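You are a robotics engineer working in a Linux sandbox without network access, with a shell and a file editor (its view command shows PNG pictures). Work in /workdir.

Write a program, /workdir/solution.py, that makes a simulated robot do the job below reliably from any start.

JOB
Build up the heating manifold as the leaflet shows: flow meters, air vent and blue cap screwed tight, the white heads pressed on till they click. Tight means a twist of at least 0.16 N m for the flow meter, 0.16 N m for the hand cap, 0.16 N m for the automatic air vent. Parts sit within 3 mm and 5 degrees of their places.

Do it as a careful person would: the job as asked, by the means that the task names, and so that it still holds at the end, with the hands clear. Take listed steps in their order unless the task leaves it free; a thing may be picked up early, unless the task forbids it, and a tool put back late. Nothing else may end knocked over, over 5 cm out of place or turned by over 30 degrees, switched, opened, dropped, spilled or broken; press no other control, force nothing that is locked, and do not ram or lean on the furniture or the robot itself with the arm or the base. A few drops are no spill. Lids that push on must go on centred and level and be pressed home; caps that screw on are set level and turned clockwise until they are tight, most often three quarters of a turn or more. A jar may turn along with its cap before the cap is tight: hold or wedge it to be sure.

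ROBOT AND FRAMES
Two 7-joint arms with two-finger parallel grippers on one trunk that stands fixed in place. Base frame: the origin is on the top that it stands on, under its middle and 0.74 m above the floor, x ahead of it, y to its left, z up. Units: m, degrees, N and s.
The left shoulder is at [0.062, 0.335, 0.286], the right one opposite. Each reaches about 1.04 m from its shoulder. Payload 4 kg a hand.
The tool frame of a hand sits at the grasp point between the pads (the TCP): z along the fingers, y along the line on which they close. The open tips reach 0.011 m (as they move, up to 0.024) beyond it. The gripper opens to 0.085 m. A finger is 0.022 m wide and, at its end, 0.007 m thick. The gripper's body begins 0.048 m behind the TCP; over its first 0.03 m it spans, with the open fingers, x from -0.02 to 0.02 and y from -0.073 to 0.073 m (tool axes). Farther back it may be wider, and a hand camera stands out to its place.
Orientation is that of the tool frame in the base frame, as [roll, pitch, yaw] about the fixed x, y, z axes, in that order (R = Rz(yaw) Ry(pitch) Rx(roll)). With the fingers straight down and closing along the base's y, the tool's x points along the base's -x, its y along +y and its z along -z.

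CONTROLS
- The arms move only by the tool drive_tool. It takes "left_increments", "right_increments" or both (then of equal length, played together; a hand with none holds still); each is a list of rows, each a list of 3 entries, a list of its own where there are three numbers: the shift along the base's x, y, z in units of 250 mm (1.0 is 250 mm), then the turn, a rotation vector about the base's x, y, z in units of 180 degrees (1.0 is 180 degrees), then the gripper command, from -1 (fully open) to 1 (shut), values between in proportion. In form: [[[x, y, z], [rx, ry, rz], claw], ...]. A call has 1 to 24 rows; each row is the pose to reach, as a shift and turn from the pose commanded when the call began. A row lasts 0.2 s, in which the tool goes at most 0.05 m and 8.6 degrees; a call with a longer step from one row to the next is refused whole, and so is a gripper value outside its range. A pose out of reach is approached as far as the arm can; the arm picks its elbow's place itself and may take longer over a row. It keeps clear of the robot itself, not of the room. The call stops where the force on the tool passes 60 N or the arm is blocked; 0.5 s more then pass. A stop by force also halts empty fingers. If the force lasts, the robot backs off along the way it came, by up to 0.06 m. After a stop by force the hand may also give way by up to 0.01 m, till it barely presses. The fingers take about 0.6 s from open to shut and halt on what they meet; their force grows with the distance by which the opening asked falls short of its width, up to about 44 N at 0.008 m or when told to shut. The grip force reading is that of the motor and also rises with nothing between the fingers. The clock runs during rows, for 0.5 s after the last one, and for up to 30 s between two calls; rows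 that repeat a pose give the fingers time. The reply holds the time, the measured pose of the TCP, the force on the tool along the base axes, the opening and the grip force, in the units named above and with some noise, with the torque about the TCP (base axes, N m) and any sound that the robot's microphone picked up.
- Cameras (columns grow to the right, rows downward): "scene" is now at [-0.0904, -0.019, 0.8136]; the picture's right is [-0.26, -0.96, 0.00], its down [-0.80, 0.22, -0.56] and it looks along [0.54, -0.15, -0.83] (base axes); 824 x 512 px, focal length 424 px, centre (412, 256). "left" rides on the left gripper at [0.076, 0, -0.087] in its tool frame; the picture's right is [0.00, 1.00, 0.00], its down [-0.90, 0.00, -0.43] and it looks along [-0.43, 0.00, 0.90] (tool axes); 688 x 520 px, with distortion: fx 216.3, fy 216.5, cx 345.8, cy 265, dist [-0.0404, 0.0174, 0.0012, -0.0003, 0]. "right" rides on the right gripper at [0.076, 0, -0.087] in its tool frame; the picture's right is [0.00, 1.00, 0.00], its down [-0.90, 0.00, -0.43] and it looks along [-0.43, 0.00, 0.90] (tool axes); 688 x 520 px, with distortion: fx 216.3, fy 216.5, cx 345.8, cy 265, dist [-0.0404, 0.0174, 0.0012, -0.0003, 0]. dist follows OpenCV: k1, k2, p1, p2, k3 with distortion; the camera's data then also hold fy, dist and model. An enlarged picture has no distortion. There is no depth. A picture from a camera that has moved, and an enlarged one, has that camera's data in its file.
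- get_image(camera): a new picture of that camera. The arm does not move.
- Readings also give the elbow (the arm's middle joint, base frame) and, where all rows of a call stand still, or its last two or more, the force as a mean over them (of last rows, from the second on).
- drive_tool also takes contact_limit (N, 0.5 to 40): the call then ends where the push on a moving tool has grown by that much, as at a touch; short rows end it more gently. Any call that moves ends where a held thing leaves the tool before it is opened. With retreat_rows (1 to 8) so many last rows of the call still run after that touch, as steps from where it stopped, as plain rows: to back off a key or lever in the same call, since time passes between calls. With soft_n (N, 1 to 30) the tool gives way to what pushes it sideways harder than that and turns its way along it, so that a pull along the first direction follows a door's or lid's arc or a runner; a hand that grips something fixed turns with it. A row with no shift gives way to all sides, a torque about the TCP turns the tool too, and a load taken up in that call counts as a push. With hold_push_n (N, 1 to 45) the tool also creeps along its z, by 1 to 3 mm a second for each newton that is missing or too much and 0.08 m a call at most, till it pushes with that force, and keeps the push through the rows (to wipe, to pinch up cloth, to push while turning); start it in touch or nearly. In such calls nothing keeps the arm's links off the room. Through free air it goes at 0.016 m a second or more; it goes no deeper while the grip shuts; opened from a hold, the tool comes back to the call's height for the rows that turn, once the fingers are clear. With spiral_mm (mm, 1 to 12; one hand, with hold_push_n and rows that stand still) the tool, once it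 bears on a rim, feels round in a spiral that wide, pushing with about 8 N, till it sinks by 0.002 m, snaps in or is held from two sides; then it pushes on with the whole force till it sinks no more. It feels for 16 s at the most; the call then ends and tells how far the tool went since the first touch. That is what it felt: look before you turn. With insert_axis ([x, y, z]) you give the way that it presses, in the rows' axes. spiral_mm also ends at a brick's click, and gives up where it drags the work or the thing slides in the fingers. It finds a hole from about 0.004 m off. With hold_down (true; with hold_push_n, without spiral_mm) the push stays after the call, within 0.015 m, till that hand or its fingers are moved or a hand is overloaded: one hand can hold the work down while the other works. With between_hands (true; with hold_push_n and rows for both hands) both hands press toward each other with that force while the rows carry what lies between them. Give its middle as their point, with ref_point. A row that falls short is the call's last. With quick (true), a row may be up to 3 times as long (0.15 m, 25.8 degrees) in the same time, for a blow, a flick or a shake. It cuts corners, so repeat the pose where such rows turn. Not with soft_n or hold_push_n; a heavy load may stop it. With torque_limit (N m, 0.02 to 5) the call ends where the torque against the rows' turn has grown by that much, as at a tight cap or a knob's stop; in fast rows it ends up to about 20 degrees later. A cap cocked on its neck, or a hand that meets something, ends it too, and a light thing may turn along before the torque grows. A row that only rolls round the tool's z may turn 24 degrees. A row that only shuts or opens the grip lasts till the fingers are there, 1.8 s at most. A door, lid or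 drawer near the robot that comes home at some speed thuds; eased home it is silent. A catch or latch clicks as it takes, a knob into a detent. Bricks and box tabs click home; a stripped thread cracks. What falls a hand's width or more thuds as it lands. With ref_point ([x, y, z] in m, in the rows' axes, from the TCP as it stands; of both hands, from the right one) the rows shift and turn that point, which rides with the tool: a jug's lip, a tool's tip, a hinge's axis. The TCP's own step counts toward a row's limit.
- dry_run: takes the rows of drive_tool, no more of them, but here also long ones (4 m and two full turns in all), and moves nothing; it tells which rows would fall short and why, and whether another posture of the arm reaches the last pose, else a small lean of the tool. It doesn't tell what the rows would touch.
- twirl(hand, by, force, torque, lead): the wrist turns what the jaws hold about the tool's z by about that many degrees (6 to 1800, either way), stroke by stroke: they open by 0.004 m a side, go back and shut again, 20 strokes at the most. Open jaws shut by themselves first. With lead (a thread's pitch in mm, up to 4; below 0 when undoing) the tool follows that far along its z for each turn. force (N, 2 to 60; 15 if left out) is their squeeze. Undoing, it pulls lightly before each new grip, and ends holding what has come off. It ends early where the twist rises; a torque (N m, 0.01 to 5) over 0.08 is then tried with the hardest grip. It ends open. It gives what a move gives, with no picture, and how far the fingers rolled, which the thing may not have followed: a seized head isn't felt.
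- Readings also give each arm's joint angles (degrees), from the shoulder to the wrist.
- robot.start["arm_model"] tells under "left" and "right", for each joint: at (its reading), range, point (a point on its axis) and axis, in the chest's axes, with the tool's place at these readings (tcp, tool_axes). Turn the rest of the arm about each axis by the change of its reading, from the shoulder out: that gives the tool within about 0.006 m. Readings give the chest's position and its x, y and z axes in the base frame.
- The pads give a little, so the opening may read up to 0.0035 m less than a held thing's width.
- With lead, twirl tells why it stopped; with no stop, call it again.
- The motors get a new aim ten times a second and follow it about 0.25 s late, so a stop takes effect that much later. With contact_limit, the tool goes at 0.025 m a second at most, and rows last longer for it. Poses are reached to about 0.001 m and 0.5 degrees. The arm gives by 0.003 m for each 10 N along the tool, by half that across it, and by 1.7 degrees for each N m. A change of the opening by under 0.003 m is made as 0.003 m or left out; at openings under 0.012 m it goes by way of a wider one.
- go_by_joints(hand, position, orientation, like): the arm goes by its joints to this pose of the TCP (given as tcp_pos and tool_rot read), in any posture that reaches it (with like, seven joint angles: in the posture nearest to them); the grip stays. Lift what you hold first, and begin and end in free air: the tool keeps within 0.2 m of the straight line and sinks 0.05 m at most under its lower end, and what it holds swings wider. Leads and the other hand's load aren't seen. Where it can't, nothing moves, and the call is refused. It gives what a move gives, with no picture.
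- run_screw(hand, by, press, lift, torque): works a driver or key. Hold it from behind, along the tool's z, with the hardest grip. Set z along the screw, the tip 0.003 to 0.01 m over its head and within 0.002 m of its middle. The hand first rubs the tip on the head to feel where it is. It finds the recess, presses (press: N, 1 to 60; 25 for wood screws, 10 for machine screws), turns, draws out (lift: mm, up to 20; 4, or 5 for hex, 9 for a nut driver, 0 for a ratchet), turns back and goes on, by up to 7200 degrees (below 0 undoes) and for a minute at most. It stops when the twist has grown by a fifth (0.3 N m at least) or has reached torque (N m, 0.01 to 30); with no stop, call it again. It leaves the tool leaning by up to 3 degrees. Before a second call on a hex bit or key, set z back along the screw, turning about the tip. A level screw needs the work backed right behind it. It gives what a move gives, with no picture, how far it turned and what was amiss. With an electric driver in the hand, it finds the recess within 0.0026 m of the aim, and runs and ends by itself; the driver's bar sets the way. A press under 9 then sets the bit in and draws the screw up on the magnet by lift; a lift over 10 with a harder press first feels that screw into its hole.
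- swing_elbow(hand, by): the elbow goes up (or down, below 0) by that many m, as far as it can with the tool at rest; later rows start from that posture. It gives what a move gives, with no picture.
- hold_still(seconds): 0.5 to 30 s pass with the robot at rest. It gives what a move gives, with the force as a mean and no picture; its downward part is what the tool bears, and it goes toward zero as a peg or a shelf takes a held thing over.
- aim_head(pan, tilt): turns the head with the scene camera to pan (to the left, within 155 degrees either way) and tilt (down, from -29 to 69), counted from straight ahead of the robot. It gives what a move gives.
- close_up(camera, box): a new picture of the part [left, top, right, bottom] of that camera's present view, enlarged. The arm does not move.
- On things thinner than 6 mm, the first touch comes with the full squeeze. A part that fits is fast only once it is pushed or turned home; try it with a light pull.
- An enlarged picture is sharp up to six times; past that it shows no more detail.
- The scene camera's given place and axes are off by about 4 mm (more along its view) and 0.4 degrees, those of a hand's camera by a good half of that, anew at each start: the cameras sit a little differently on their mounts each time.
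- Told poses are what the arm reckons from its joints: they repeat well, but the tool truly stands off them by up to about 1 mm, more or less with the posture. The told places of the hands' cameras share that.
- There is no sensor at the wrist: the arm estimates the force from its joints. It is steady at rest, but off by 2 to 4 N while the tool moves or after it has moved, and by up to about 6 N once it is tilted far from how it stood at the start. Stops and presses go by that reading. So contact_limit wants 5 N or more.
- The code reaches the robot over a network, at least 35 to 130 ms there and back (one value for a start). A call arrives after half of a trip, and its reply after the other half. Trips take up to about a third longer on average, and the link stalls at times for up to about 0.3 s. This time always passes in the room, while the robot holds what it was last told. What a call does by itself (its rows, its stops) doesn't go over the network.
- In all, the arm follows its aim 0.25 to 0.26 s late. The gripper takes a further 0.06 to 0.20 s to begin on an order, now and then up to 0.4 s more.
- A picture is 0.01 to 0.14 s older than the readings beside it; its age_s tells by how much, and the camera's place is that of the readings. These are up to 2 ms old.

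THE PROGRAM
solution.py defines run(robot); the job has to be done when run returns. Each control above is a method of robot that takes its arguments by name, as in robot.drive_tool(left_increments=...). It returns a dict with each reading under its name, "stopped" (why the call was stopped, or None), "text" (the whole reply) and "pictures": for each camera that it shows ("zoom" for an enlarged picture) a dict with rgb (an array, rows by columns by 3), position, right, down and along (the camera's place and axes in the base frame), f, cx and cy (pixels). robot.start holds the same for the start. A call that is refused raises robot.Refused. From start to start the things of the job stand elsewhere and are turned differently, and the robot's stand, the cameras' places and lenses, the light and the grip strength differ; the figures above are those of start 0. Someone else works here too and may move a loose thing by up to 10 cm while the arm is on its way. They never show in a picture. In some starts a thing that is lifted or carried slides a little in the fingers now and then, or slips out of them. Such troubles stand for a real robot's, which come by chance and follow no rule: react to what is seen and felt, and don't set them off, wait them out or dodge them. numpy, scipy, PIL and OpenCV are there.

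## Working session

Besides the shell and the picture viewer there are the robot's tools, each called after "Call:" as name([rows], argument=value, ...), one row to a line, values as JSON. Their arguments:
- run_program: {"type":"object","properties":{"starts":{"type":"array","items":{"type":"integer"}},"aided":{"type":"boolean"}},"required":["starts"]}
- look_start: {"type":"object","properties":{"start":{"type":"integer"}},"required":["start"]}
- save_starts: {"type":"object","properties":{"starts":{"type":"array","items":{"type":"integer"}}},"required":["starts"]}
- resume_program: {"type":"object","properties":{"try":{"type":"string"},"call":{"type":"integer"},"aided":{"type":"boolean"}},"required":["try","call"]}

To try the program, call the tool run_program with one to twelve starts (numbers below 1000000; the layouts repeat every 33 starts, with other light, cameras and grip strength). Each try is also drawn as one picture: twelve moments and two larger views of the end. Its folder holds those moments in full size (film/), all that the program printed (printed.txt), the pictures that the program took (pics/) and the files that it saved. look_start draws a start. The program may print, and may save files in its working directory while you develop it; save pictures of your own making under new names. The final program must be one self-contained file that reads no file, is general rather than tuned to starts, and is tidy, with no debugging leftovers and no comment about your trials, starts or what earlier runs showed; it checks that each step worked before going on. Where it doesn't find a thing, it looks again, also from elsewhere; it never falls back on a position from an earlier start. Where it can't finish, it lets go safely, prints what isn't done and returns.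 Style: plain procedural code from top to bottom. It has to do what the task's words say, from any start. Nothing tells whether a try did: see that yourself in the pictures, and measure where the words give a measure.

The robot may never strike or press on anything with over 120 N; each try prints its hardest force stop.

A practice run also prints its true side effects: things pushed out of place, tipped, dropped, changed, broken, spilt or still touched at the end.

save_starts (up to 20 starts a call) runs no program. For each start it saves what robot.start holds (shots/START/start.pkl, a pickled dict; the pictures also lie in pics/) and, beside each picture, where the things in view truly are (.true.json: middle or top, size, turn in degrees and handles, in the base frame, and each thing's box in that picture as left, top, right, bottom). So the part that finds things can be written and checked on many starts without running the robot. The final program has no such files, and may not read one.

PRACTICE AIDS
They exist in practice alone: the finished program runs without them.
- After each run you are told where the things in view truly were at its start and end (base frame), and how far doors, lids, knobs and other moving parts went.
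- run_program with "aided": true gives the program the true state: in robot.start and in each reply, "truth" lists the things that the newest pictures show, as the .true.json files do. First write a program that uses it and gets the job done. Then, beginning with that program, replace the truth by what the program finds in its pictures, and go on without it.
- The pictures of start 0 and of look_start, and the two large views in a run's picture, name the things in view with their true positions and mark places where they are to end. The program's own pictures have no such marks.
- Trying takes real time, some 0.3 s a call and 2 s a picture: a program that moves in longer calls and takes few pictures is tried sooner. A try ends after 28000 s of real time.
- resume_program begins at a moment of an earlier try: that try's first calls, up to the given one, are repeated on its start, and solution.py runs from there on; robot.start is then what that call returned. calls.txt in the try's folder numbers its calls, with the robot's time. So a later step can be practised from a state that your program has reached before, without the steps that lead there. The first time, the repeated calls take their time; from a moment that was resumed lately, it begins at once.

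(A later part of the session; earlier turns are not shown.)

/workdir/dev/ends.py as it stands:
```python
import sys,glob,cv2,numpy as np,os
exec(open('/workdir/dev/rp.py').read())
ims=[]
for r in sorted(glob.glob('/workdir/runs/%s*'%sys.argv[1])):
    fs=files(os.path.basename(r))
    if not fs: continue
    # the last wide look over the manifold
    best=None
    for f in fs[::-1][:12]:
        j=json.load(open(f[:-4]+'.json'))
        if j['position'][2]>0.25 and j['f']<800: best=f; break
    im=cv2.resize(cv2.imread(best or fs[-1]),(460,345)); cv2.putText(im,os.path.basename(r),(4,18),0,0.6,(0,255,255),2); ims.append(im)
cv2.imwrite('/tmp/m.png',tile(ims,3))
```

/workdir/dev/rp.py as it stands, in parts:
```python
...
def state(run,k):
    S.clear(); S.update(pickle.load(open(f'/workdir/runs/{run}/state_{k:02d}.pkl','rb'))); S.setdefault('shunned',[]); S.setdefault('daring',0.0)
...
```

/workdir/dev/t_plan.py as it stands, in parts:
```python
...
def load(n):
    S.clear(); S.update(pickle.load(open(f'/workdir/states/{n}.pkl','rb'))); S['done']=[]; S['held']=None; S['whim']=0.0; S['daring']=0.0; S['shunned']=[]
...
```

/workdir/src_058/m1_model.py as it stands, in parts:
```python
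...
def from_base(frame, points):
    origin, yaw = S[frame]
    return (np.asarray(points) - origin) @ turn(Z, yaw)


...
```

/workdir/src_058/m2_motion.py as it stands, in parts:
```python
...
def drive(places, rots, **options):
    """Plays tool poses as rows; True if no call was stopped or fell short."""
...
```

View /tmp/m.png

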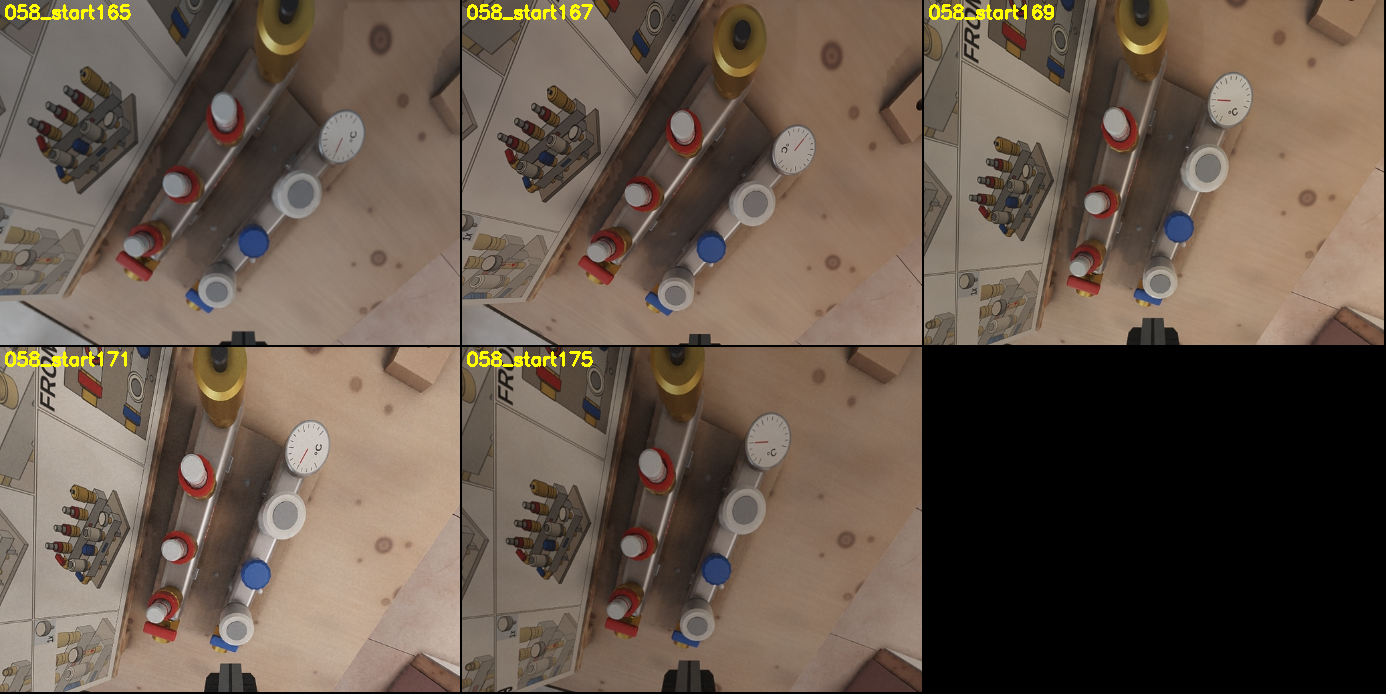

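Call:
run_program(starts=[179,181,183,185,187,189,191])

```text
start 179: the program ran to its end; ended at 2277 s after 1068 calls; force stops 0; side effects: floor insert1 on the floor; picture: runs/059_start179/film.png
truly, at the start (base frame, m): heating manifold middle [0.524, -0.12, 0.053], turned 0.0 degrees; seat bush middle [0.519, -0.349, 0.009], turned -129.0 degrees; lock ring middle [0.256, -0.253, 0.006], turned 92.0 degrees; valve insert middle [0.237, -0.361, 0.011], turned 123.0 degrees; seat bush middle [0.744, -0.076, 0.009], turned -169.0 degrees; lock ring middle [0.363, -0.062, 0.006], turned -95.0 degrees; valve insert middle [0.573, -0.237, 0.011], turned -165.0 degrees; seat bush middle [0.345, -0.213, 0.009], turned -78.0 degrees; lock ring middle [0.563, -0.303, 0.006], turned -72.0 degrees; valve insert middle [0.51, -0.254, 0.011], turned 124.0 degrees; dial thermometer middle [0.635, -0.245, 0.016], turned 179.0 degrees; flow meter middle [0.438, -0.351, 0.013], turned 27.0 degrees; flow meter middle [0.294, -0.113, 0.013], turned -118.0 degrees; flow meter middle [0.315, -0.292, 0.013], turned 130.0 degrees; actuator head middle [0.443, -0.268, 0.019], turned 119.0 degrees; actuator head middle [0.674, -0.31, 0.019], turned -151.0 degrees
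truly, at the end (base frame, m): heating manifold middle [0.525, -0.121, 0.053], turned 0.0 degrees; seat bush middle [0.461, -0.081, 0.098], turned -123.0 degrees; lock ring middle [0.577, -0.081, 0.123], turned 174.0 degrees; valve insert middle [0.519, -0.161, 0.073], turned 89.0 degrees; seat bush middle [0.577, -0.081, 0.098], turned 145.0 degrees; lock ring middle [0.519, -0.082, 0.123], turned -91.0 degrees; valve insert middle [1.351, -1.121, -0.732], turned 44.0 degrees; seat bush middle [0.519, -0.081, 0.098], turned -77.0 degrees; lock ring middle [0.461, -0.082, 0.123], turned -68.0 degrees; valve insert middle [0.461, -0.161, 0.073], turned 130.0 degrees; dial thermometer middle [0.635, -0.245, 0.016], turned 179.0 degrees; flow meter middle [0.461, -0.081, 0.126], turned -68.0 degrees; flow meter middle [0.577, -0.081, 0.126], turned -63.0 degrees; flow meter middle [0.519, -0.081, 0.126], turned -36.0 degrees; actuator head middle [0.443, -0.268, 0.019], turned 119.0 degrees; actuator head middle [0.674, -0.31, 0.019], turned -151.0 degrees
valve insert on blue port 2: the valve insert slipped out
valve insert on blue port 3: no valve insert is to be found
valve insert on blue port 3: no valve insert is to be found
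valve insert on blue port 3: no valve insert is to be found
valve insert on blue port 3: no valve insert is to be found
valve insert on blue port 3: no valve insert is to be found
valve insert on blue port 3: no valve insert is to be found
valve insert on blue port 3: no valve insert is to be found
valve insert on blue port 3: no valve insert is to be found
valve insert on blue port 3: no valve insert is to be found
valve insert on blue port 3: no valve insert is to be found
Stopped: it did not work in several tries
Not done: valve insert on blue port 3
Not done: hand cap on blue port 2
Not done: actuator head on blue port 1
Not done: actuator head on blue port 3
Not done: thermometer on blue port 4

start 181: the program ran to its end; ended at 1623 s after 640 calls; force stops 0; side effects: none; picture: runs/059_start181/film.png
truly, at the start (base frame, m): heating manifold middle [0.474, -0.17, 0.053], turned 0.0 degrees; seat bush middle [0.222, -0.375, 0.009], turned 59.0 degrees; lock ring middle [0.32, -0.356, 0.006], turned 8.0 degrees; valve insert middle [0.568, -0.28, 0.011], turned -162.0 degrees; seat bush middle [0.208, -0.419, 0.009], turned -61.0 degrees; lock ring middle [0.329, -0.29, 0.006], turned -95.0 degrees; valve insert middle [0.405, -0.37, 0.011], turned -122.0 degrees; seat bush middle [0.631, -0.4, 0.009], turned -49.0 degrees; lock ring middle [0.5, -0.3, 0.006], turned 70.0 degrees; valve insert middle [0.494, -0.357, 0.011], turned 99.0 degrees; dial thermometer middle [0.692, -0.315, 0.016], turned 146.0 degrees; flow meter middle [0.391, -0.297, 0.013], turned -77.0 degrees; flow meter middle [0.247, -0.287, 0.013], turned -179.0 degrees; flow meter middle [0.244, -0.132, 0.013], turned 40.0 degrees; actuator head middle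 [0.566, -0.354, 0.019], turned 56.0 degrees; actuator head middle [0.743, -0.214, 0.019], turned 73.0 degrees
truly, at the end (base frame, m): heating manifold middle [0.474, -0.17, 0.053], turned 0.0 degrees; seat bush middle [0.469, -0.13, 0.098], turned 44.0 degrees; lock ring middle [0.527, -0.131, 0.123], turned 13.0 degrees; valve insert middle [0.469, -0.21, 0.073], turned -172.0 degrees; seat bush middle [0.527, -0.13, 0.098], turned -64.0 degrees; lock ring middle [0.469, -0.131, 0.123], turned -91.0 degrees; valve insert middle [0.526, -0.21, 0.073], turned -120.0 degrees; seat bush middle [0.411, -0.13, 0.098], turned -43.0 degrees; lock ring middle [0.411, -0.131, 0.123], turned 73.0 degrees; valve insert middle [0.411, -0.211, 0.073], turned 100.0 degrees; dial thermometer middle [0.585, -0.211, 0.078], turned 146.0 degrees; flow meter middle [0.41, -0.131, 0.126], turned -72.0 degrees; flow meter middle [0.468, -0.13, 0.126], turned -116.0 degrees; flow meter middle [0.526, -0.13, 0.126], turned -92.0 degrees; actuator head middle [0.411, -0.211, 0.097], turned -95.0 degrees; actuator head middle [0.527, -0.21, 0.097], turned -136.0 degrees

start 183: the program ran to its end; ended at 1735 s after 712 calls; force stops 0; side effects: none; picture: runs/059_start183/film.png
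truly, at the start (base frame, m): heating manifold middle [0.524, -0.12, 0.053], turned 0.0 degrees; seat bush middle [0.456, -0.277, 0.009], turned 56.0 degrees; lock ring middle [0.259, -0.319, 0.006], turned -33.0 degrees; valve insert middle [0.744, -0.316, 0.011], turned -53.0 degrees; seat bush middle [0.259, -0.071, 0.009], turned 83.0 degrees; lock ring middle [0.463, -0.366, 0.006], turned 167.0 degrees; valve insert middle [0.695, -0.185, 0.011], turned 6.0 degrees; seat bush middle [0.511, -0.367, 0.009], turned 23.0 degrees; lock ring middle [0.325, -0.2, 0.006], turned 23.0 degrees; valve insert middle [0.701, -0.244, 0.011], turned -147.0 degrees; dial thermometer middle [0.794, -0.114, 0.016], turned -35.0 degrees; flow meter middle [0.289, -0.269, 0.013], turned -64.0 degrees; flow meter middle [0.375, -0.302, 0.013], turned -64.0 degrees; flow meter middle [0.391, -0.371, 0.013], turned -179.0 degrees; actuator head middle [0.333, -0.109, 0.019], turned -144.0 degrees; actuator head middle [0.533, -0.306, 0.019], turned 14.0 degrees
truly, at the end (base frame, m): heating manifold middle [0.524, -0.119, 0.053], turned 0.0 degrees; seat bush middle [0.461, -0.079, 0.098], turned 61.0 degrees; lock ring middle [0.577, -0.079, 0.123], turned -35.0 degrees; valve insert middle [0.576, -0.159, 0.073], turned -47.0 degrees; seat bush middle [0.577, -0.079, 0.098], turned 84.0 degrees; lock ring middle [0.461, -0.079, 0.123], turned 173.0 degrees; valve insert middle [0.459, -0.159, 0.073], turned 9.0 degrees; seat bush middle [0.519, -0.079, 0.098], turned 30.0 degrees; lock ring middle [0.519, -0.08, 0.123], turned 24.0 degrees; valve insert middle [0.517, -0.16, 0.073], turned -137.0 degrees; dial thermometer middle [0.635, -0.159, 0.078], turned -136.0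 degrees; flow meter middle [0.518, -0.079, 0.126], turned -87.0 degrees; flow meter middle [0.46, -0.079, 0.126], turned -144.0 degrees; flow meter middle [0.576, -0.08, 0.126], turned -74.0 degrees; actuator head middle [0.576, -0.16, 0.097], turned -48.0 degrees; actuator head middle [0.46, -0.159, 0.097], turned -85.0 degrees
thermometer on blue port 4: the fingers missed the thermometer

start 185: the program ran to its end; ended at 1660 s after 689 calls; force stops 0; side effects: none; picture: runs/059_start185/film.png
truly, at the start (base frame, m): heating manifold middle [0.574, -0.17, 0.053], turned 0.0 degrees; lock ring middle [0.499, -0.375, 0.006], turned 7.0 degrees; valve insert middle [0.668, -0.417, 0.011], turned 100.0 degrees; seat bush middle [0.491, -0.302, 0.009], turned 123.0 degrees; lock ring middle [0.333, -0.384, 0.006], turned 22.0 degrees; valve insert middle [0.865, -0.136, 0.011], turned -173.0 degrees; seat bush middle [0.348, -0.164, 0.009], turned -82.0 degrees; lock ring middle [0.399, -0.181, 0.006], turned 132.0 degrees; dial thermometer middle [0.751, -0.339, 0.016], turned -145.0 degrees; flow meter middle [0.589, -0.324, 0.013], turned 138.0 degrees; flow meter middle [0.576, -0.406, 0.013], turned 58.0 degrees; flow meter middle [0.318, -0.265, 0.013], turned 86.0 degrees; actuator head middle [0.406, -0.331, 0.019], turned -146.0 degrees; actuator head middle [0.807, -0.126, 0.019], turned -177.0 degrees; hand cap middle [0.746, -0.16, 0.014], turned 15.0 degrees; automatic air vent middle [0.679, -0.352, 0.017], turned 82.0 degrees
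truly, at the end (base frame, m): heating manifold middle [0.574, -0.17, 0.053], turned 0.0 degrees; lock ring middle [0.51, -0.131, 0.123], turned -1.0 degrees; valve insert middle [0.509, -0.21, 0.073], turned 100.0 degrees; seat bush middle [0.51, -0.13, 0.098], turned 134.0 degrees; lock ring middle [0.626, -0.131, 0.123], turned 29.0 degrees; valve insert middle [0.627, -0.21, 0.073], turned -103.0 degrees; seat bush middle [0.627, -0.13, 0.098], turned -82.0 degrees; lock ring middle [0.568, -0.131, 0.123], turned 135.0 degrees; dial thermometer middle [0.684, -0.211, 0.078], turned -109.0 degrees; flow meter middle [0.568, -0.13, 0.126], turned -89.0 degrees; flow meter middle [0.626, -0.13, 0.126], turned -82.0 degrees; flow meter middle [0.51, -0.13, 0.126], turned -73.0 degrees; actuator head middle [0.51, -0.21, 0.097], turned -57.0 degrees; actuator head middle [0.626, -0.21, 0.097], turned -131.0 degrees; hand cap middle [0.568, -0.21, 0.087], turned 17.0 degrees; automatic air vent middle [0.684, -0.13, 0.129], turned -53.0 degrees
actuator head on blue port 3: the actuator head slipped out

start 187: the program ran to its end; ended at 1685 s after 708 calls; force stops 0; side effects: none; picture: runs/059_start187/film.png
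truly, at the start (base frame, m): heating manifold middle [0.582, -0.126, 0.053], turned -1.0 degrees; seat bush middle [0.33, -0.349, 0.009], turned -30.0 degrees; lock ring middle [0.35, -0.203, 0.006], turned 105.0 degrees; valve insert middle [0.535, -0.278, 0.011], turned 5.0 degrees; seat bush middle [0.528, -0.336, 0.009], turned -76.0 degrees; lock ring middle [0.289, -0.22, 0.006], turned -157.0 degrees; valve insert middle [0.817, -0.248, 0.011], turned 5.0 degrees; seat bush middle [0.405, -0.365, 0.009], turned -7.0 degrees; lock ring middle [0.692, -0.368, 0.006], turned -78.0 degrees; valve insert middle [0.691, -0.285, 0.011], turned 64.0 degrees; dial thermometer middle [0.825, -0.319, 0.016], turned 19.0 degrees; flow meter middle [0.381, -0.112, 0.013], turned 67.0 degrees; flow meter middle [0.468, -0.252, 0.013], turned -40.0 degrees; flow meter middle [0.298, -0.137, 0.013], turned -15.0 degrees; actuator head middle [0.609, -0.289, 0.019], turned -43.0 degrees; actuator head middle [0.754, -0.318, 0.019], turned -61.0 degrees
truly, at the end (base frame, m): heating manifold middle [0.582, -0.126, 0.053], turned -1.0 degrees; seat bush middle [0.636, -0.086, 0.098], turned -28.0 degrees; lock ring middle [0.578, -0.085, 0.123], turned 108.0 degrees; valve insert middle [0.517, -0.165, 0.073], turned 16.0 degrees; seat bush middle [0.52, -0.084, 0.098], turned -72.0 degrees; lock ring middle [0.635, -0.087, 0.123], turned 112.0 degrees; seat bush middle [0.578, -0.085, 0.098], turned -7.0 degrees; lock ring middle [0.519, -0.084, 0.123], turned -72.0 degrees; valve insert middle [0.576, -0.166, 0.073], turned 65.0 degrees; dial thermometer middle [0.692, -0.168, 0.078], turned -166.0 degrees; flow meter middle [0.519, -0.084, 0.126], turned 132.0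 degrees; flow meter middle [0.577, -0.085, 0.126], turned -52.0 degrees; flow meter middle [0.635, -0.087, 0.126], turned -110.0 degrees; actuator head middle [0.517, -0.164, 0.097], turned -116.0 degrees; actuator head middle [0.633, -0.167, 0.097], turned -137.0 degrees; hand cap middle [0.575, -0.165, 0.087], turned -96.0 degrees
seat bush on red port 3: the fingers missed the seat bush

start 189: the program ran to its end; ended at 1642 s after 658 calls; force stops 0; side effects: none; picture: runs/059_start189/film.png
truly, at the start (base frame, m): heating manifold middle [0.447, -0.128, 0.053], turned -2.0 degrees; seat bush middle [0.639, -0.06, 0.009], turned 106.0 degrees; lock ring middle [0.446, -0.269, 0.006], turned 174.0 degrees; valve insert middle [0.557, -0.337, 0.011], turned -178.0 degrees; seat bush middle [0.382, -0.275, 0.009], turned -176.0 degrees; lock ring middle [0.505, -0.339, 0.006], turned -19.0 degrees; valve insert middle [0.539, -0.253, 0.011], turned 160.0 degrees; seat bush middle [0.257, -0.223, 0.009], turned -12.0 degrees; lock ring middle [0.291, -0.302, 0.006], turned 139.0 degrees; valve insert middle [0.388, -0.319, 0.011], turned 118.0 degrees; dial thermometer middle [0.766, -0.274, 0.016], turned -130.0 degrees; flow meter middle [0.204, -0.343, 0.013], turned -152.0 degrees; flow meter middle [0.436, -0.369, 0.013], turned 169.0 degrees; flow meter middle [0.265, -0.103, 0.013], turned -78.0 degrees; actuator head middle [0.616, -0.259, 0.019], turned 91.0 degrees; actuator head middle [0.706, -0.094, 0.019], turned 41.0 degrees
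truly, at the end (base frame, m): heating manifold middle [0.447, -0.128, 0.053], turned -2.0 degrees; seat bush middle [0.443, -0.087, 0.098], turned 107.0 degrees; lock ring middle [0.443, -0.087, 0.123], turned 178.0 degrees; valve insert middle [0.44, -0.167, 0.073], turned -169.0 degrees; seat bush middle [0.385, -0.085, 0.098], turned -179.0 degrees; lock ring middle [0.385, -0.086, 0.123], turned -12.0 degrees; valve insert middle [0.383, -0.166, 0.073], turned 159.0 degrees; lock ring middle [0.5, -0.09, 0.123], turned 137.0 degrees; valve insert middle [0.499, -0.169, 0.073], turned 124.0 degrees; dial thermometer middle [0.557, -0.171, 0.078], turned 116.0 degrees; flow meter middle [0.442, -0.088, 0.126], turned -82.0 degrees; flow meter middle [0.384, -0.086, 0.126], turned -73.0 degrees; flow meter middle [0.5, -0.089, 0.126], turned -87.0 degrees; actuator head middle [0.382, -0.166, 0.097], turned -96.0 degrees; actuator head middle [0.498, -0.169, 0.097], turned -98.0 degrees; hand cap middle [0.44, -0.168, 0.087], turned -73.0 degrees

start 191: the program ran to its end; ended at 1557 s after 649 calls; force stops 0; side effects: none; picture: runs/059_start191/film.png
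truly, at the start (base frame, m): heating manifold middle [0.524, -0.12, 0.053], turned 0.0 degrees; seat bush middle [0.397, -0.264, 0.009], turned 129.0 degrees; lock ring middle [0.233, -0.121, 0.006], turned 60.0 degrees; valve insert middle [0.624, -0.359, 0.011], turned -4.0 degrees; seat bush middle [0.401, -0.35, 0.009], turned 147.0 degrees; lock ring middle [0.52, -0.253, 0.006], turned 176.0 degrees; valve insert middle [0.523, -0.341, 0.011], turned 129.0 degrees; seat bush middle [0.557, -0.295, 0.009], turned 76.0 degrees; lock ring middle [0.47, -0.248, 0.006], turned -44.0 degrees; valve insert middle [0.56, -0.334, 0.011], turned 21.0 degrees; dial thermometer middle [0.72, -0.203, 0.016], turned -144.0 degrees; flow meter middle [0.24, -0.28, 0.013], turned 179.0 degrees; flow meter middle [0.324, -0.194, 0.013], turned 2.0 degrees; flow meter middle [0.339, -0.366, 0.013], turned 110.0 degrees; actuator head middle [0.599, -0.241, 0.019], turned 12.0 degrees; actuator head middle [0.697, -0.105, 0.019], turned -169.0 degrees
truly, at the end (base frame, m): heating manifold middle [0.524, -0.121, 0.053], turned 0.0 degrees; seat bush middle [0.519, -0.081, 0.098], turned 133.0 degrees; lock ring middle [0.576, -0.082, 0.123], turned 56.0 degrees; valve insert middle [0.576, -0.161, 0.073], turned 3.0 degrees; seat bush middle [0.577, -0.081, 0.098], turned 153.0 degrees; lock ring middle [0.461, -0.082, 0.123], turned -179.0 degrees; valve insert middle [0.461, -0.162, 0.073], turned 135.0 degrees; seat bush middle [0.46, -0.081, 0.098], turned 78.0 degrees; lock ring middle [0.518, -0.082, 0.123], turned -41.0 degrees; valve insert middle [0.519, -0.161, 0.073], turned 33.0 degrees; dial thermometer middle [0.635, -0.161, 0.078], turned -110.0 degrees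; flow meter middle [0.576, -0.081, 0.126], turned -36.0 degrees; flow meter middle [0.46, -0.082, 0.126], turned -55.0 degrees; flow meter middle [0.518, -0.082, 0.126], turned -76.0 degrees; actuator head middle [0.461, -0.162, 0.097], turned -61.0 degrees; actuator head middle [0.576, -0.161, 0.097], turned -106.0 degrees
```

```bash
cd /workdir; python3 dev/ends.py 059; cp /tmp/m.png /tmp/ends.png; python3 - <<'E'
import glob,os,json,numpy as np
fs=sorted(glob.glob('/workdir/runs/059_start179/pics/*_zoom.png'),key=lambda f:int(os.path.basename(f).split('_')[0]))
print(len(fs))
for i,f in enumerate(fs[66:100],67):
    j=json.load(open(f[:-4]+'.json')); print(i,os.path.basename(f),np.round(j['position'],3),round(j['f']),np.round(j['along'],2))
E
```

```text
363
67 392_zoom.png [ 0.398 -0.159  0.172] 877 [-0.37 -0.21 -0.9 ]
68 397_zoom.png [ 0.641 -0.045  0.287] 257 [-0.37 -0.22 -0.9 ]
69 411_zoom.png [ 0.635 -0.083  0.296] 903 [-0.41 -0.14 -0.9 ]
70 413_zoom.png [ 0.794 -0.337  0.191] 454 [-0.4  -0.15 -0.9 ]
71 416_zoom.png [ 0.626 -0.394  0.062] 878 [ 0.92  0.31 -0.24]
72 430_zoom.png [ 0.571 -0.316  0.19 ] 417 [-0.43 -0.   -0.9 ]
73 432_zoom.png [ 0.645 -0.309  0.197] 877 [-0.42 -0.04 -0.91]
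74 437_zoom.png [ 0.708 -0.069  0.264] 257 [-0.42 -0.08 -0.9 ]
75 461_zoom.png [ 0.461 -0.162  0.25 ] 821 [-0.42  0.   -0.91]
76 463_zoom.png [ 0.51  -0.255  0.191] 471 [-0.42  0.   -0.91]
77 465_zoom.png [ 0.586 -0.247  0.179] 899 [-0.43 -0.05 -0.9 ]
78 470_zoom.png [ 0.536 -0.15   0.222] 257 [-0.42 -0.07 -0.9 ]
79 484_zoom.png [ 0.518 -0.163  0.25 ] 820 [-0.4  -0.15 -0.9 ]
80 486_zoom.png [ 0.573 -0.238  0.19 ] 465 [-0.4  -0.15 -0.9 ]
81 488_zoom.png [ 0.639 -0.201  0.18 ] 899 [-0.37 -0.22 -0.9 ]
82 496_zoom.png [ 0.519 -0.163  0.25 ] 820 [-0.43  0.   -0.9 ]
83 503_zoom.png [ 0.518 -0.162  0.251] 820 [-0.42 -0.   -0.91]
84 505_zoom.png [ 0.349 -0.091  0.301] 422 [-0.42  0.   -0.91]
85 508_zoom.png [ 0.491 -0.111  0.3  ] 422 [-0.43  0.   -0.9 ]
86 510_zoom.png [ 0.648 -0.11   0.3  ] 422 [-0.43  0.   -0.91]
87 512_zoom.png [ 0.779 -0.111  0.3  ] 422 [-0.4  -0.14 -0.9 ]
88 514_zoom.png [ 0.78  -0.31   0.301] 422 [-0.43 -0.   -0.9 ]
89 516_zoom.png [ 0.65  -0.311  0.3  ] 422 [-0.43 -0.   -0.9 ]
90 518_zoom.png [ 0.489 -0.311  0.3  ] 422 [-0.42 -0.   -0.91]
91 520_zoom.png [ 0.329 -0.291  0.3  ] 422 [-0.07  0.42 -0.9 ]
92 522_zoom.png [ 0.39  -0.052  0.301] 422 [-0.33  0.28 -0.9 ]
93 524_zoom.png [ 0.529 -0.07   0.3  ] 422 [-0.33  0.28 -0.9 ]
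94 526_zoom.png [ 0.689 -0.071  0.299] 422 [-0.33  0.28 -0.9 ]
95 528_zoom.png [ 0.772 -0.088  0.299] 422 [-0.41 -0.14 -0.9 ]
96 530_zoom.png [ 0.794 -0.27   0.299] 422 [-0.43 -0.   -0.9 ]
97 532_zoom.png [ 0.69 -0.27  0.3 ] 422 [-0.43 -0.   -0.9 ]
98 534_zoom.png [ 0.53  -0.271  0.3  ] 422 [-0.43  0.   -0.9 ]
99 536_zoom.png [ 0.37 -0.25  0.3 ] 422 [-0.21  0.38 -0.9 ]
100 538_zoom.png [ 0.31  -0.052  0.301] 422 [-0.21  0.38 -0.9 ]
```

View /tmp/ends.png

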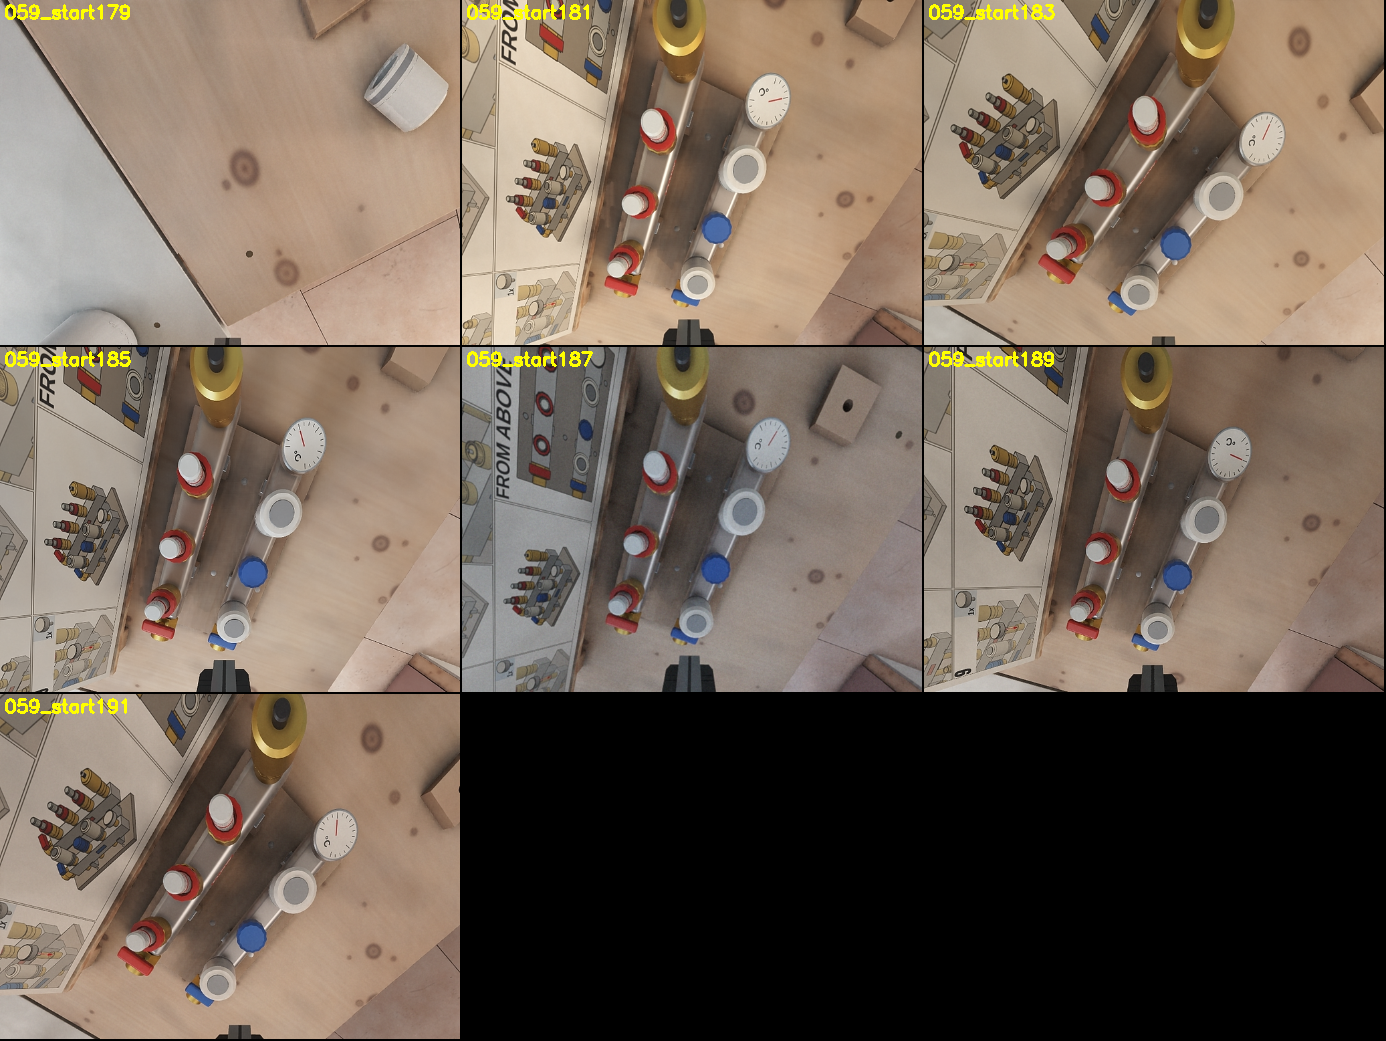

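```bash
cd /workdir; sed -n 486,497p runs/059_start179/calls.txt | tr '\n' ';'; echo; python3 - <<'E'
import glob,re,os,numpy as np,pickle
exec(open('/workdir/dev/rp.py').read())
def vec(s): return np.array([float(x) for x in s.replace(',',' ').split()])
for f in sorted(glob.glob('/workdir/runs/0[345]*/log.txt')):
    L=open(f).read().split('\n'); run=f.split('/')[-2]
    try: state(run,0)
    except Exception: continue
    for i,l in enumerate(L):
        m=re.search(r'#(\d+) drive.*?\[([-\d. ]+)\] F.*stopped in row (\d+).*left the tool',l)
        if not m: continue
        at_=from_base('bench',vec(m[2])*1e-3)*1e3
        kind=re.search(r'FAILED the \w+ ?(\w*) slipped','\n'.join(L[i:i+3]))
        if not kind: continue
        kind=kind[1] or 'thermometer'
        lk=[x for x in L[:i] if ' look ' in x and '-> None' not in x][-1]
        src=vec(re.findall(r'@\[([-\d. ]+)\]',lk)[-1])
        sv=next((x for x in L[i:] if ' survey ' in x),'')
        c=[(vec(a),t) for a,t in re.findall(kind+r'@\[([-\d. ]+)\] t(\d+)',sv)]
        known=[vec(a) for x in L[:i] if ' survey ' in x for a in re.findall(kind+r'@\[([-\d. ]+)\]',x)]
        c=[x for x in c if not any(np.linalg.norm(x[0]-k)<4 and np.linalg.norm(k-src)>10 for k in known)]
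        c=min(c,key=lambda x:np.linalg.norm(x[0]-at_[:2]),default=None)
        print('%-13s %-11s z%4.0f carried %4.0f  went %s'%(run,kind,at_[2],np.linalg.norm(at_[:2]-src),c and '%4.0f t%s'%(np.linalg.norm(c[0]-at_[:2]),c[1])))
E
```

```text
486 1255.5 s close_up;487 1266.3 s drive_tool;488 1266.4 s close_up;489 1268.8 s drive_tool;490 1268.9 s close_up;491 1270.5 s drive_tool;492 1270.6 s close_up;493 1273.7 s drive_tool;494 1273.7 s close_up;495 1276.3 s drive_tool;496 1276.4 s close_up;497 1278.0 s drive_tool;
031_start1    meter       z  52 carried    0  went   23 t101
031_start1    vent        z  74 carried    0  went    1 t0
038_start13   head        z  63 carried  148  went    6 t90
038_start13   head        z 139 carried   79  went   81 t90
038_start13   head        z  61 carried   80  went   33 t90
038_start15   head        z 164 carried   77  went  257 t90
042_start12   bush        z 106 carried  184  went   43 t90
051_start30   vent        z  74 carried    1  went    2 t0
051_start32   vent        z  94 carried   22  went   41 t90
051_start32   vent        z 189 carried  152  went  138 t90
055_start134  ring        z  42 carried  174  went    9 t0
055_start134  vent        z 115 carried   19  went None
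055_start157  vent        z  75 carried    1  went    1 t0
055_start157  head        z  63 carried    2  went    9 t90
056_start134  vent        z  59 carried   12  went   21 t90
```

Call:
run_program(starts=[199,201,203,205,206,209,213])

```text
start 199: the program ran to its end; ended at 1644 s after 667 calls; force stops 0; side effects: none; picture: runs/060_start199/film.png
truly, at the start (base frame, m): heating manifold middle [0.52, -0.135, 0.053], turned -3.0 degrees; seat bush middle [0.456, -0.321, 0.009], turned 164.0 degrees; lock ring middle [0.337, -0.137, 0.006], turned -20.0 degrees; valve insert middle [0.58, -0.318, 0.011], turned 153.0 degrees; seat bush middle [0.581, -0.265, 0.009], turned -75.0 degrees; lock ring middle [0.736, -0.325, 0.006], turned -178.0 degrees; valve insert middle [0.697, -0.196, 0.011], turned -110.0 degrees; seat bush middle [0.763, -0.202, 0.009], turned -177.0 degrees; lock ring middle [0.335, -0.298, 0.006], turned 72.0 degrees; valve insert middle [0.418, -0.309, 0.011], turned 46.0 degrees; dial thermometer middle [0.759, -0.06, 0.016], turned -42.0 degrees; flow meter middle [0.286, -0.083, 0.013], turned -170.0 degrees; flow meter middle [0.254, -0.32, 0.013], turned -106.0 degrees; flow meter middle [0.33, -0.198, 0.013], turned 32.0 degrees; actuator head middle [0.511, -0.367, 0.019], turned 7.0 degrees; actuator head middle [0.823, -0.23, 0.019], turned 5.0 degrees
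truly, at the end (base frame, m): heating manifold middle [0.52, -0.134, 0.053], turned -3.0 degrees; seat bush middle [0.517, -0.094, 0.098], turned 169.0 degrees; lock ring middle [0.517, -0.094, 0.123], turned -17.0 degrees; valve insert middle [0.454, -0.171, 0.073], turned 158.0 degrees; seat bush middle [0.459, -0.091, 0.098], turned -77.0 degrees; lock ring middle [0.459, -0.091, 0.123], turned -172.0 degrees; valve insert middle [0.513, -0.174, 0.073], turned -107.0 degrees; lock ring middle [0.574, -0.097, 0.123], turned 75.0 degrees; valve insert middle [0.571, -0.176, 0.073], turned 43.0 degrees; dial thermometer middle [0.628, -0.179, 0.078], turned -138.0 degrees; flow meter middle [0.516, -0.094, 0.126], turned -47.0 degrees; flow meter middle [0.574, -0.097, 0.126], turned -109.0 degrees; flow meter middle [0.458, -0.091, 0.126], turned -91.0 degrees; actuator head middle [0.455, -0.171, 0.097], turned -84.0 degrees; actuator head middle [0.57, -0.177, 0.097], turned -58.0 degrees; hand cap middle [0.512, -0.174, 0.087], turned 141.0 degrees

start 201: the program ran to its end; ended at 1803 s after 753 calls; force stops 0; side effects: none; picture: runs/060_start201/film.png
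truly, at the start (base frame, m): heating manifold middle [0.524, -0.12, 0.053], turned 0.0 degrees; seat bush middle [0.289, -0.08, 0.009], turned -173.0 degrees; lock ring middle [0.338, -0.153, 0.006], turned -88.0 degrees; valve insert middle [0.792, -0.2, 0.011], turned -34.0 degrees; seat bush middle [0.344, -0.204, 0.009], turned -12.0 degrees; lock ring middle [0.424, -0.328, 0.006], turned 171.0 degrees; valve insert middle [0.617, -0.252, 0.011], turned 179.0 degrees; seat bush middle [0.581, -0.233, 0.009], turned -161.0 degrees; lock ring middle [0.515, -0.267, 0.006], turned 22.0 degrees; valve insert middle [0.377, -0.237, 0.011], turned -89.0 degrees; dial thermometer middle [0.715, -0.128, 0.016], turned -148.0 degrees; flow meter middle [0.45, -0.25, 0.013], turned 81.0 degrees; flow meter middle [0.351, -0.3, 0.013], turned -163.0 degrees; flow meter middle [0.26, -0.199, 0.013], turned -79.0 degrees; actuator head middle [0.578, -0.303, 0.019], turned 22.0 degrees; actuator head middle [0.692, -0.208, 0.019], turned -75.0 degrees
truly, at the end (base frame, m): heating manifold middle [0.525, -0.121, 0.053], turned 0.0 degrees; seat bush middle [0.461, -0.08, 0.098], turned 174.0 degrees; lock ring middle [0.577, -0.081, 0.123], turned -86.0 degrees; seat bush middle [0.519, -0.08, 0.098], turned -10.0 degrees; lock ring middle [0.518, -0.081, 0.123], turned 175.0 degrees; valve insert middle [0.577, -0.161, 0.073], turned 37.0 degrees; seat bush middle [0.577, -0.08, 0.098], turned -158.0 degrees; lock ring middle [0.461, -0.081, 0.123], turned 26.0 degrees; valve insert middle [0.461, -0.16, 0.073], turned -92.0 degrees; dial thermometer middle [0.635, -0.161, 0.078], turned -127.0 degrees; flow meter middle [0.461, -0.081, 0.126], turned -41.0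 degrees; flow meter middle [0.519, -0.081, 0.126], turned -65.0 degrees; flow meter middle [0.577, -0.081, 0.126], turned -62.0 degrees; actuator head middle [0.461, -0.161, 0.097], turned -76.0 degrees; actuator head middle [0.577, -0.16, 0.097], turned -56.0 degrees; hand cap middle [0.519, -0.161, 0.087], turned 32.0 degrees
seat bush on red port 1: the fingers missed the seat bush
valve insert on blue port 1: the valve insert slipped out

start 203: the program ran to its end; ended at 1525 s after 634 calls; force stops 0; side effects: none; picture: runs/060_start203/film.png
truly, at the start (base frame, m): heating manifold middle [0.524, -0.12, 0.053], turned 0.0 degrees; seat bush middle [0.243, -0.287, 0.009], turned -123.0 degrees; lock ring middle [0.344, -0.084, 0.006], turned -43.0 degrees; valve insert middle [0.592, -0.34, 0.011], turned 113.0 degrees; seat bush middle [0.465, -0.252, 0.009], turned 34.0 degrees; lock ring middle [0.354, -0.22, 0.006], turned -48.0 degrees; valve insert middle [0.65, -0.358, 0.011], turned -179.0 degrees; seat bush middle [0.731, -0.339, 0.009], turned -123.0 degrees; lock ring middle [0.29, -0.267, 0.006], turned 55.0 degrees; valve insert middle [0.392, -0.31, 0.011], turned 10.0 degrees; dial thermometer middle [0.742, -0.191, 0.016], turned -113.0 degrees; flow meter middle [0.27, -0.146, 0.013], turned -99.0 degrees; flow meter middle [0.553, -0.258, 0.013], turned -113.0 degrees; flow meter middle [0.419, -0.254, 0.013], turned -92.0 degrees; actuator head middle [0.629, -0.272, 0.019], turned 164.0 degrees; actuator head middle [0.715, -0.259, 0.024], turned 9.0 degrees
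truly, at the end (base frame, m): heating manifold middle [0.524, -0.12, 0.053], turned 0.0 degrees; lock ring middle [0.518, -0.079, 0.123], turned -37.0 degrees; valve insert middle [0.461, -0.16, 0.073], turned 125.0 degrees; seat bush middle [0.461, -0.08, 0.098], turned 39.0 degrees; lock ring middle [0.459, -0.08, 0.123], turned -45.0 degrees; valve insert middle [0.519, -0.16, 0.073], turned -168.0 degrees; seat bush middle [0.519, -0.08, 0.098], turned -101.0 degrees; lock ring middle [0.577, -0.079, 0.123], turned 40.0 degrees; valve insert middle [0.577, -0.159, 0.073], turned 16.0 degrees; dial thermometer middle [0.635, -0.16, 0.078], turned -43.0 degrees; flow meter middle [0.576, -0.08, 0.126], turned -29.0 degrees; flow meter middle [0.518, -0.08, 0.126], turned -65.0 degrees; flow meter middle [0.46, -0.08, 0.126], turned -44.0 degrees; actuator head middle [0.576, -0.16, 0.097], turned -95.0 degrees; actuator head middle [0.46, -0.16, 0.097], turned 13.0 degrees; hand cap middle [0.518, -0.16, 0.087], turned -138.0 degrees
seat bush on red port 2: the fingers missed the seat bush

start 205: the program ran to its end; ended at 1556 s after 637 calls; force stops 0; side effects: none; picture: runs/060_start205/film.png
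truly, at the start (base frame, m): heating manifold middle [0.508, -0.132, 0.053], turned -5.0 degrees; seat bush middle [0.439, -0.297, 0.009], turned 138.0 degrees; lock ring middle [0.302, -0.122, 0.006], turned -136.0 degrees; valve insert middle [0.696, -0.137, 0.011], turned 100.0 degrees; seat bush middle [0.696, -0.339, 0.009], turned -168.0 degrees; lock ring middle [0.371, -0.317, 0.006], turned -21.0 degrees; valve insert middle [0.483, -0.294, 0.011], turned -28.0 degrees; seat bush middle [0.421, -0.247, 0.009], turned 75.0 degrees; lock ring middle [0.378, -0.254, 0.006], turned -101.0 degrees; valve insert middle [0.785, -0.168, 0.011], turned -121.0 degrees; dial thermometer middle [0.784, -0.064, 0.016], turned -48.0 degrees; flow meter middle [0.616, -0.274, 0.013], turned 170.0 degrees; flow meter middle [0.26, -0.23, 0.013], turned -104.0 degrees; flow meter middle [0.246, -0.327, 0.013], turned -73.0 degrees; actuator head middle [0.696, -0.236, 0.024], turned -11.0 degrees; actuator head middle [0.792, -0.372, 0.019], turned -138.0 degrees
truly, at the end (base frame, m): heating manifold middle [0.508, -0.132, 0.053], turned -4.0 degrees; seat bush middle [0.505, -0.091, 0.098], turned 142.0 degrees; lock ring middle [0.447, -0.087, 0.123], turned -138.0 degrees; valve insert middle [0.499, -0.171, 0.073], turned 100.0 degrees; seat bush middle [0.563, -0.096, 0.098], turned -170.0 degrees; lock ring middle [0.563, -0.096, 0.123], turned -17.0 degrees; valve insert middle [0.441, -0.167, 0.073], turned -23.0 degrees; seat bush middle [0.448, -0.087, 0.098], turned 77.0 degrees; lock ring middle [0.506, -0.092, 0.123], turned -99.0 degrees; valve insert middle [0.556, -0.176, 0.073], turned -81.0 degrees; dial thermometer middle [0.615, -0.18, 0.078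], turned -130.0 degrees; flow meter middle [0.447, -0.087, 0.126], turned -93.0 degrees; flow meter middle [0.505, -0.092, 0.126], turned -38.0 degrees; flow meter middle [0.563, -0.096, 0.126], turned -71.0 degrees; actuator head middle [0.442, -0.167, 0.098], turned -5.0 degrees; actuator head middle [0.557, -0.176, 0.097], turned -103.0 degrees

start 206: the program ran to its end; ended at 1630 s after 674 calls; force stops 0; side effects: none; picture: runs/060_start206/film.png
truly, at the start (base frame, m): heating manifold middle [0.574, -0.17, 0.053], turned 0.0 degrees; seat bush middle [0.467, -0.412, 0.009], turned -173.0 degrees; lock ring middle [0.512, -0.291, 0.006], turned -108.0 degrees; valve insert middle [0.406, -0.209, 0.011], turned -154.0 degrees; seat bush middle [0.268, -0.405, 0.009], turned -135.0 degrees; lock ring middle [0.395, -0.382, 0.006], turned 170.0 degrees; valve insert middle [0.589, -0.388, 0.011], turned 0.0 degrees; seat bush middle [0.869, -0.368, 0.009], turned 64.0 degrees; lock ring middle [0.366, -0.135, 0.006], turned -75.0 degrees; valve insert middle [0.548, -0.336, 0.011], turned -65.0 degrees; dial thermometer middle [0.759, -0.286, 0.016], turned 125.0 degrees; flow meter middle [0.322, -0.379, 0.013], turned -151.0 degrees; flow meter middle [0.381, -0.299, 0.013], turned -150.0 degrees; flow meter middle [0.598, -0.287, 0.013], turned 91.0 degrees; actuator head middle [0.668, -0.309, 0.019], turned 108.0 degrees; actuator head middle [0.768, -0.211, 0.019], turned -68.0 degrees
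truly, at the end (base frame, m): heating manifold middle [0.574, -0.17, 0.053], turned 0.0 degrees; seat bush middle [0.511, -0.13, 0.098], turned -167.0 degrees; lock ring middle [0.51, -0.13, 0.123], turned -102.0 degrees; valve insert middle [0.626, -0.21, 0.073], turned -147.0 degrees; seat bush middle [0.568, -0.13, 0.098], turned -111.0 degrees; lock ring middle [0.627, -0.13, 0.123], turned 177.0 degrees; valve insert middle [0.568, -0.21, 0.073], turned 12.0 degrees; lock ring middle [0.567, -0.13, 0.123], turned -71.0 degrees; valve insert middle [0.51, -0.211, 0.073], turned -56.0 degrees; dial thermometer middle [0.684, -0.21, 0.078], turned 159.0 degrees; flow meter middle [0.626, -0.13, 0.126], turned -63.0 degrees; flow meter middle [0.568, -0.13, 0.126], turned -62.0 degrees; flow meter middle [0.51, -0.13, 0.126], turned -72.0 degrees; actuator head middle [0.51, -0.21, 0.097], turned -96.0 degrees; actuator head middle [0.626, -0.21, 0.097], turned -85.0 degrees; hand cap middle [0.568, -0.21, 0.087], turned 23.0 degrees

start 209: the program ran to its end; ended at 1738 s after 713 calls; force stops 0; side effects: none; picture: runs/060_start209/film.png
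truly, at the start (base frame, m): heating manifold middle [0.524, -0.12, 0.053], turned 0.0 degrees; seat bush middle [0.333, -0.222, 0.009], turned 75.0 degrees; lock ring middle [0.344, -0.096, 0.006], turned -175.0 degrees; valve insert middle [0.746, -0.177, 0.011], turned 21.0 degrees; seat bush middle [0.424, -0.256, 0.009], turned -147.0 degrees; lock ring middle [0.33, -0.329, 0.006], turned -130.0 degrees; valve insert middle [0.785, -0.344, 0.011], turned 1.0 degrees; seat bush middle [0.523, -0.367, 0.009], turned 83.0 degrees; lock ring middle [0.307, -0.163, 0.006], turned -16.0 degrees; valve insert middle [0.562, -0.27, 0.011], turned 76.0 degrees; dial thermometer middle [0.644, -0.303, 0.016], turned 103.0 degrees; flow meter middle [0.271, -0.088, 0.013], turned 107.0 degrees; flow meter middle [0.248, -0.246, 0.013], turned 146.0 degrees; flow meter middle [0.492, -0.245, 0.013], turned 85.0 degrees; actuator head middle [0.741, -0.121, 0.019], turned -45.0 degrees; actuator head middle [0.731, -0.311, 0.019], turned 165.0 degrees
truly, at the end (base frame, m): heating manifold middle [0.524, -0.12, 0.053], turned 0.0 degrees; seat bush middle [0.576, -0.079, 0.098], turned 77.0 degrees; lock ring middle [0.46, -0.08, 0.123], turned -176.0 degrees; valve insert middle [0.517, -0.16, 0.073], turned 16.0 degrees; seat bush middle [0.518, -0.079, 0.098], turned -142.0 degrees; lock ring middle [0.518, -0.08, 0.123], turned -143.0 degrees; seat bush middle [0.46, -0.08, 0.098], turned 85.0 degrees; lock ring middle [0.575, -0.08, 0.123], turned -24.0 degrees; valve insert middle [0.461, -0.16, 0.073], turned 83.0 degrees; dial thermometer middle [0.634, -0.16, 0.078], turned 138.0 degrees; flow meter middle [0.518, -0.08, 0.126], turned -36.0 degrees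; flow meter middle [0.576, -0.08, 0.126], turned -52.0 degrees; flow meter middle [0.46, -0.08, 0.126], turned -57.0 degrees; actuator head middle [0.577, -0.16, 0.097], turned -68.0 degrees; actuator head middle [0.46, -0.16, 0.097], turned -84.0 degrees; hand cap middle [0.518, -0.16, 0.087], turned 92.0 degrees
lock ring on red port 2: the fingers missed the lock ring
air vent on red port 4: the air vent slipped out

start 213: the program ran to its end; ended at 1639 s after 680 calls; force stops 0; side effects: none; picture: runs/060_start213/film.png
truly, at the start (base frame, m): heating manifold middle [0.574, -0.22, 0.053], turned 0.0 degrees; seat bush middle [0.732, -0.453, 0.009], turned 159.0 degrees; lock ring middle [0.336, -0.249, 0.006], turned 41.0 degrees; valve insert middle [0.468, -0.337, 0.011], turned -111.0 degrees; seat bush middle [0.847, -0.431, 0.009], turned 89.0 degrees; lock ring middle [0.381, -0.362, 0.006], turned -68.0 degrees; valve insert middle [0.741, -0.228, 0.011], turned -138.0 degrees; seat bush middle [0.612, -0.473, 0.009], turned -120.0 degrees; lock ring middle [0.448, -0.412, 0.006], turned 45.0 degrees; dial thermometer middle [0.797, -0.211, 0.016], turned -1.0 degrees; flow meter middle [0.317, -0.44, 0.013], turned -69.0 degrees; flow meter middle [0.395, -0.168, 0.013], turned 161.0 degrees; flow meter middle [0.536, -0.366, 0.013], turned 41.0 degrees; actuator head middle [0.665, -0.429, 0.019], turned 66.0 degrees; actuator head middle [0.622, -0.35, 0.019], turned -74.0 degrees; hand cap middle [0.693, -0.346, 0.014], turned 41.0 degrees
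truly, at the end (base frame, m): heating manifold middle [0.574, -0.22, 0.053], turned 0.0 degrees; seat bush middle [0.568, -0.18, 0.098], turned 164.0 degrees; lock ring middle [0.627, -0.18, 0.123], turned 44.0 degrees; valve insert middle [0.51, -0.26, 0.073], turned -117.0 degrees; lock ring middle [0.569, -0.18, 0.123], turned -61.0 degrees; valve insert middle [0.569, -0.259, 0.073], turned -128.0 degrees; seat bush middle [0.511, -0.18, 0.098], turned -112.0 degrees; lock ring middle [0.51, -0.18, 0.123], turned 53.0 degrees; dial thermometer middle [0.685, -0.259, 0.078], turned 38.0 degrees; flow meter middle [0.568, -0.18, 0.126], turned -62.0 degrees; flow meter middle [0.626, -0.18, 0.126], turned -52.0 degrees; flow meter middle [0.51, -0.18, 0.126], turned -74.0 degrees; actuator head middle [0.51, -0.26, 0.097], turned -94.0 degrees; actuator head middle [0.626, -0.26, 0.097], turned -87.0 degrees; hand cap middle [0.568, -0.26, 0.087], turned 47.0 degrees; automatic air vent middle [0.684, -0.18, 0.129], turned -102.0 degrees
```

```bash
cd /workdir; python3 dev/ends.py 060; tail -4 runs/060_start205/calls.txt; cmp solution.py dev/solution_058.py && echo same
```

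```text
634 1551.1 s drive_tool
635 1551.9 s drive_tool
636 1553.3 s drive_tool
637 1556.3 s go_by_joints
same
```

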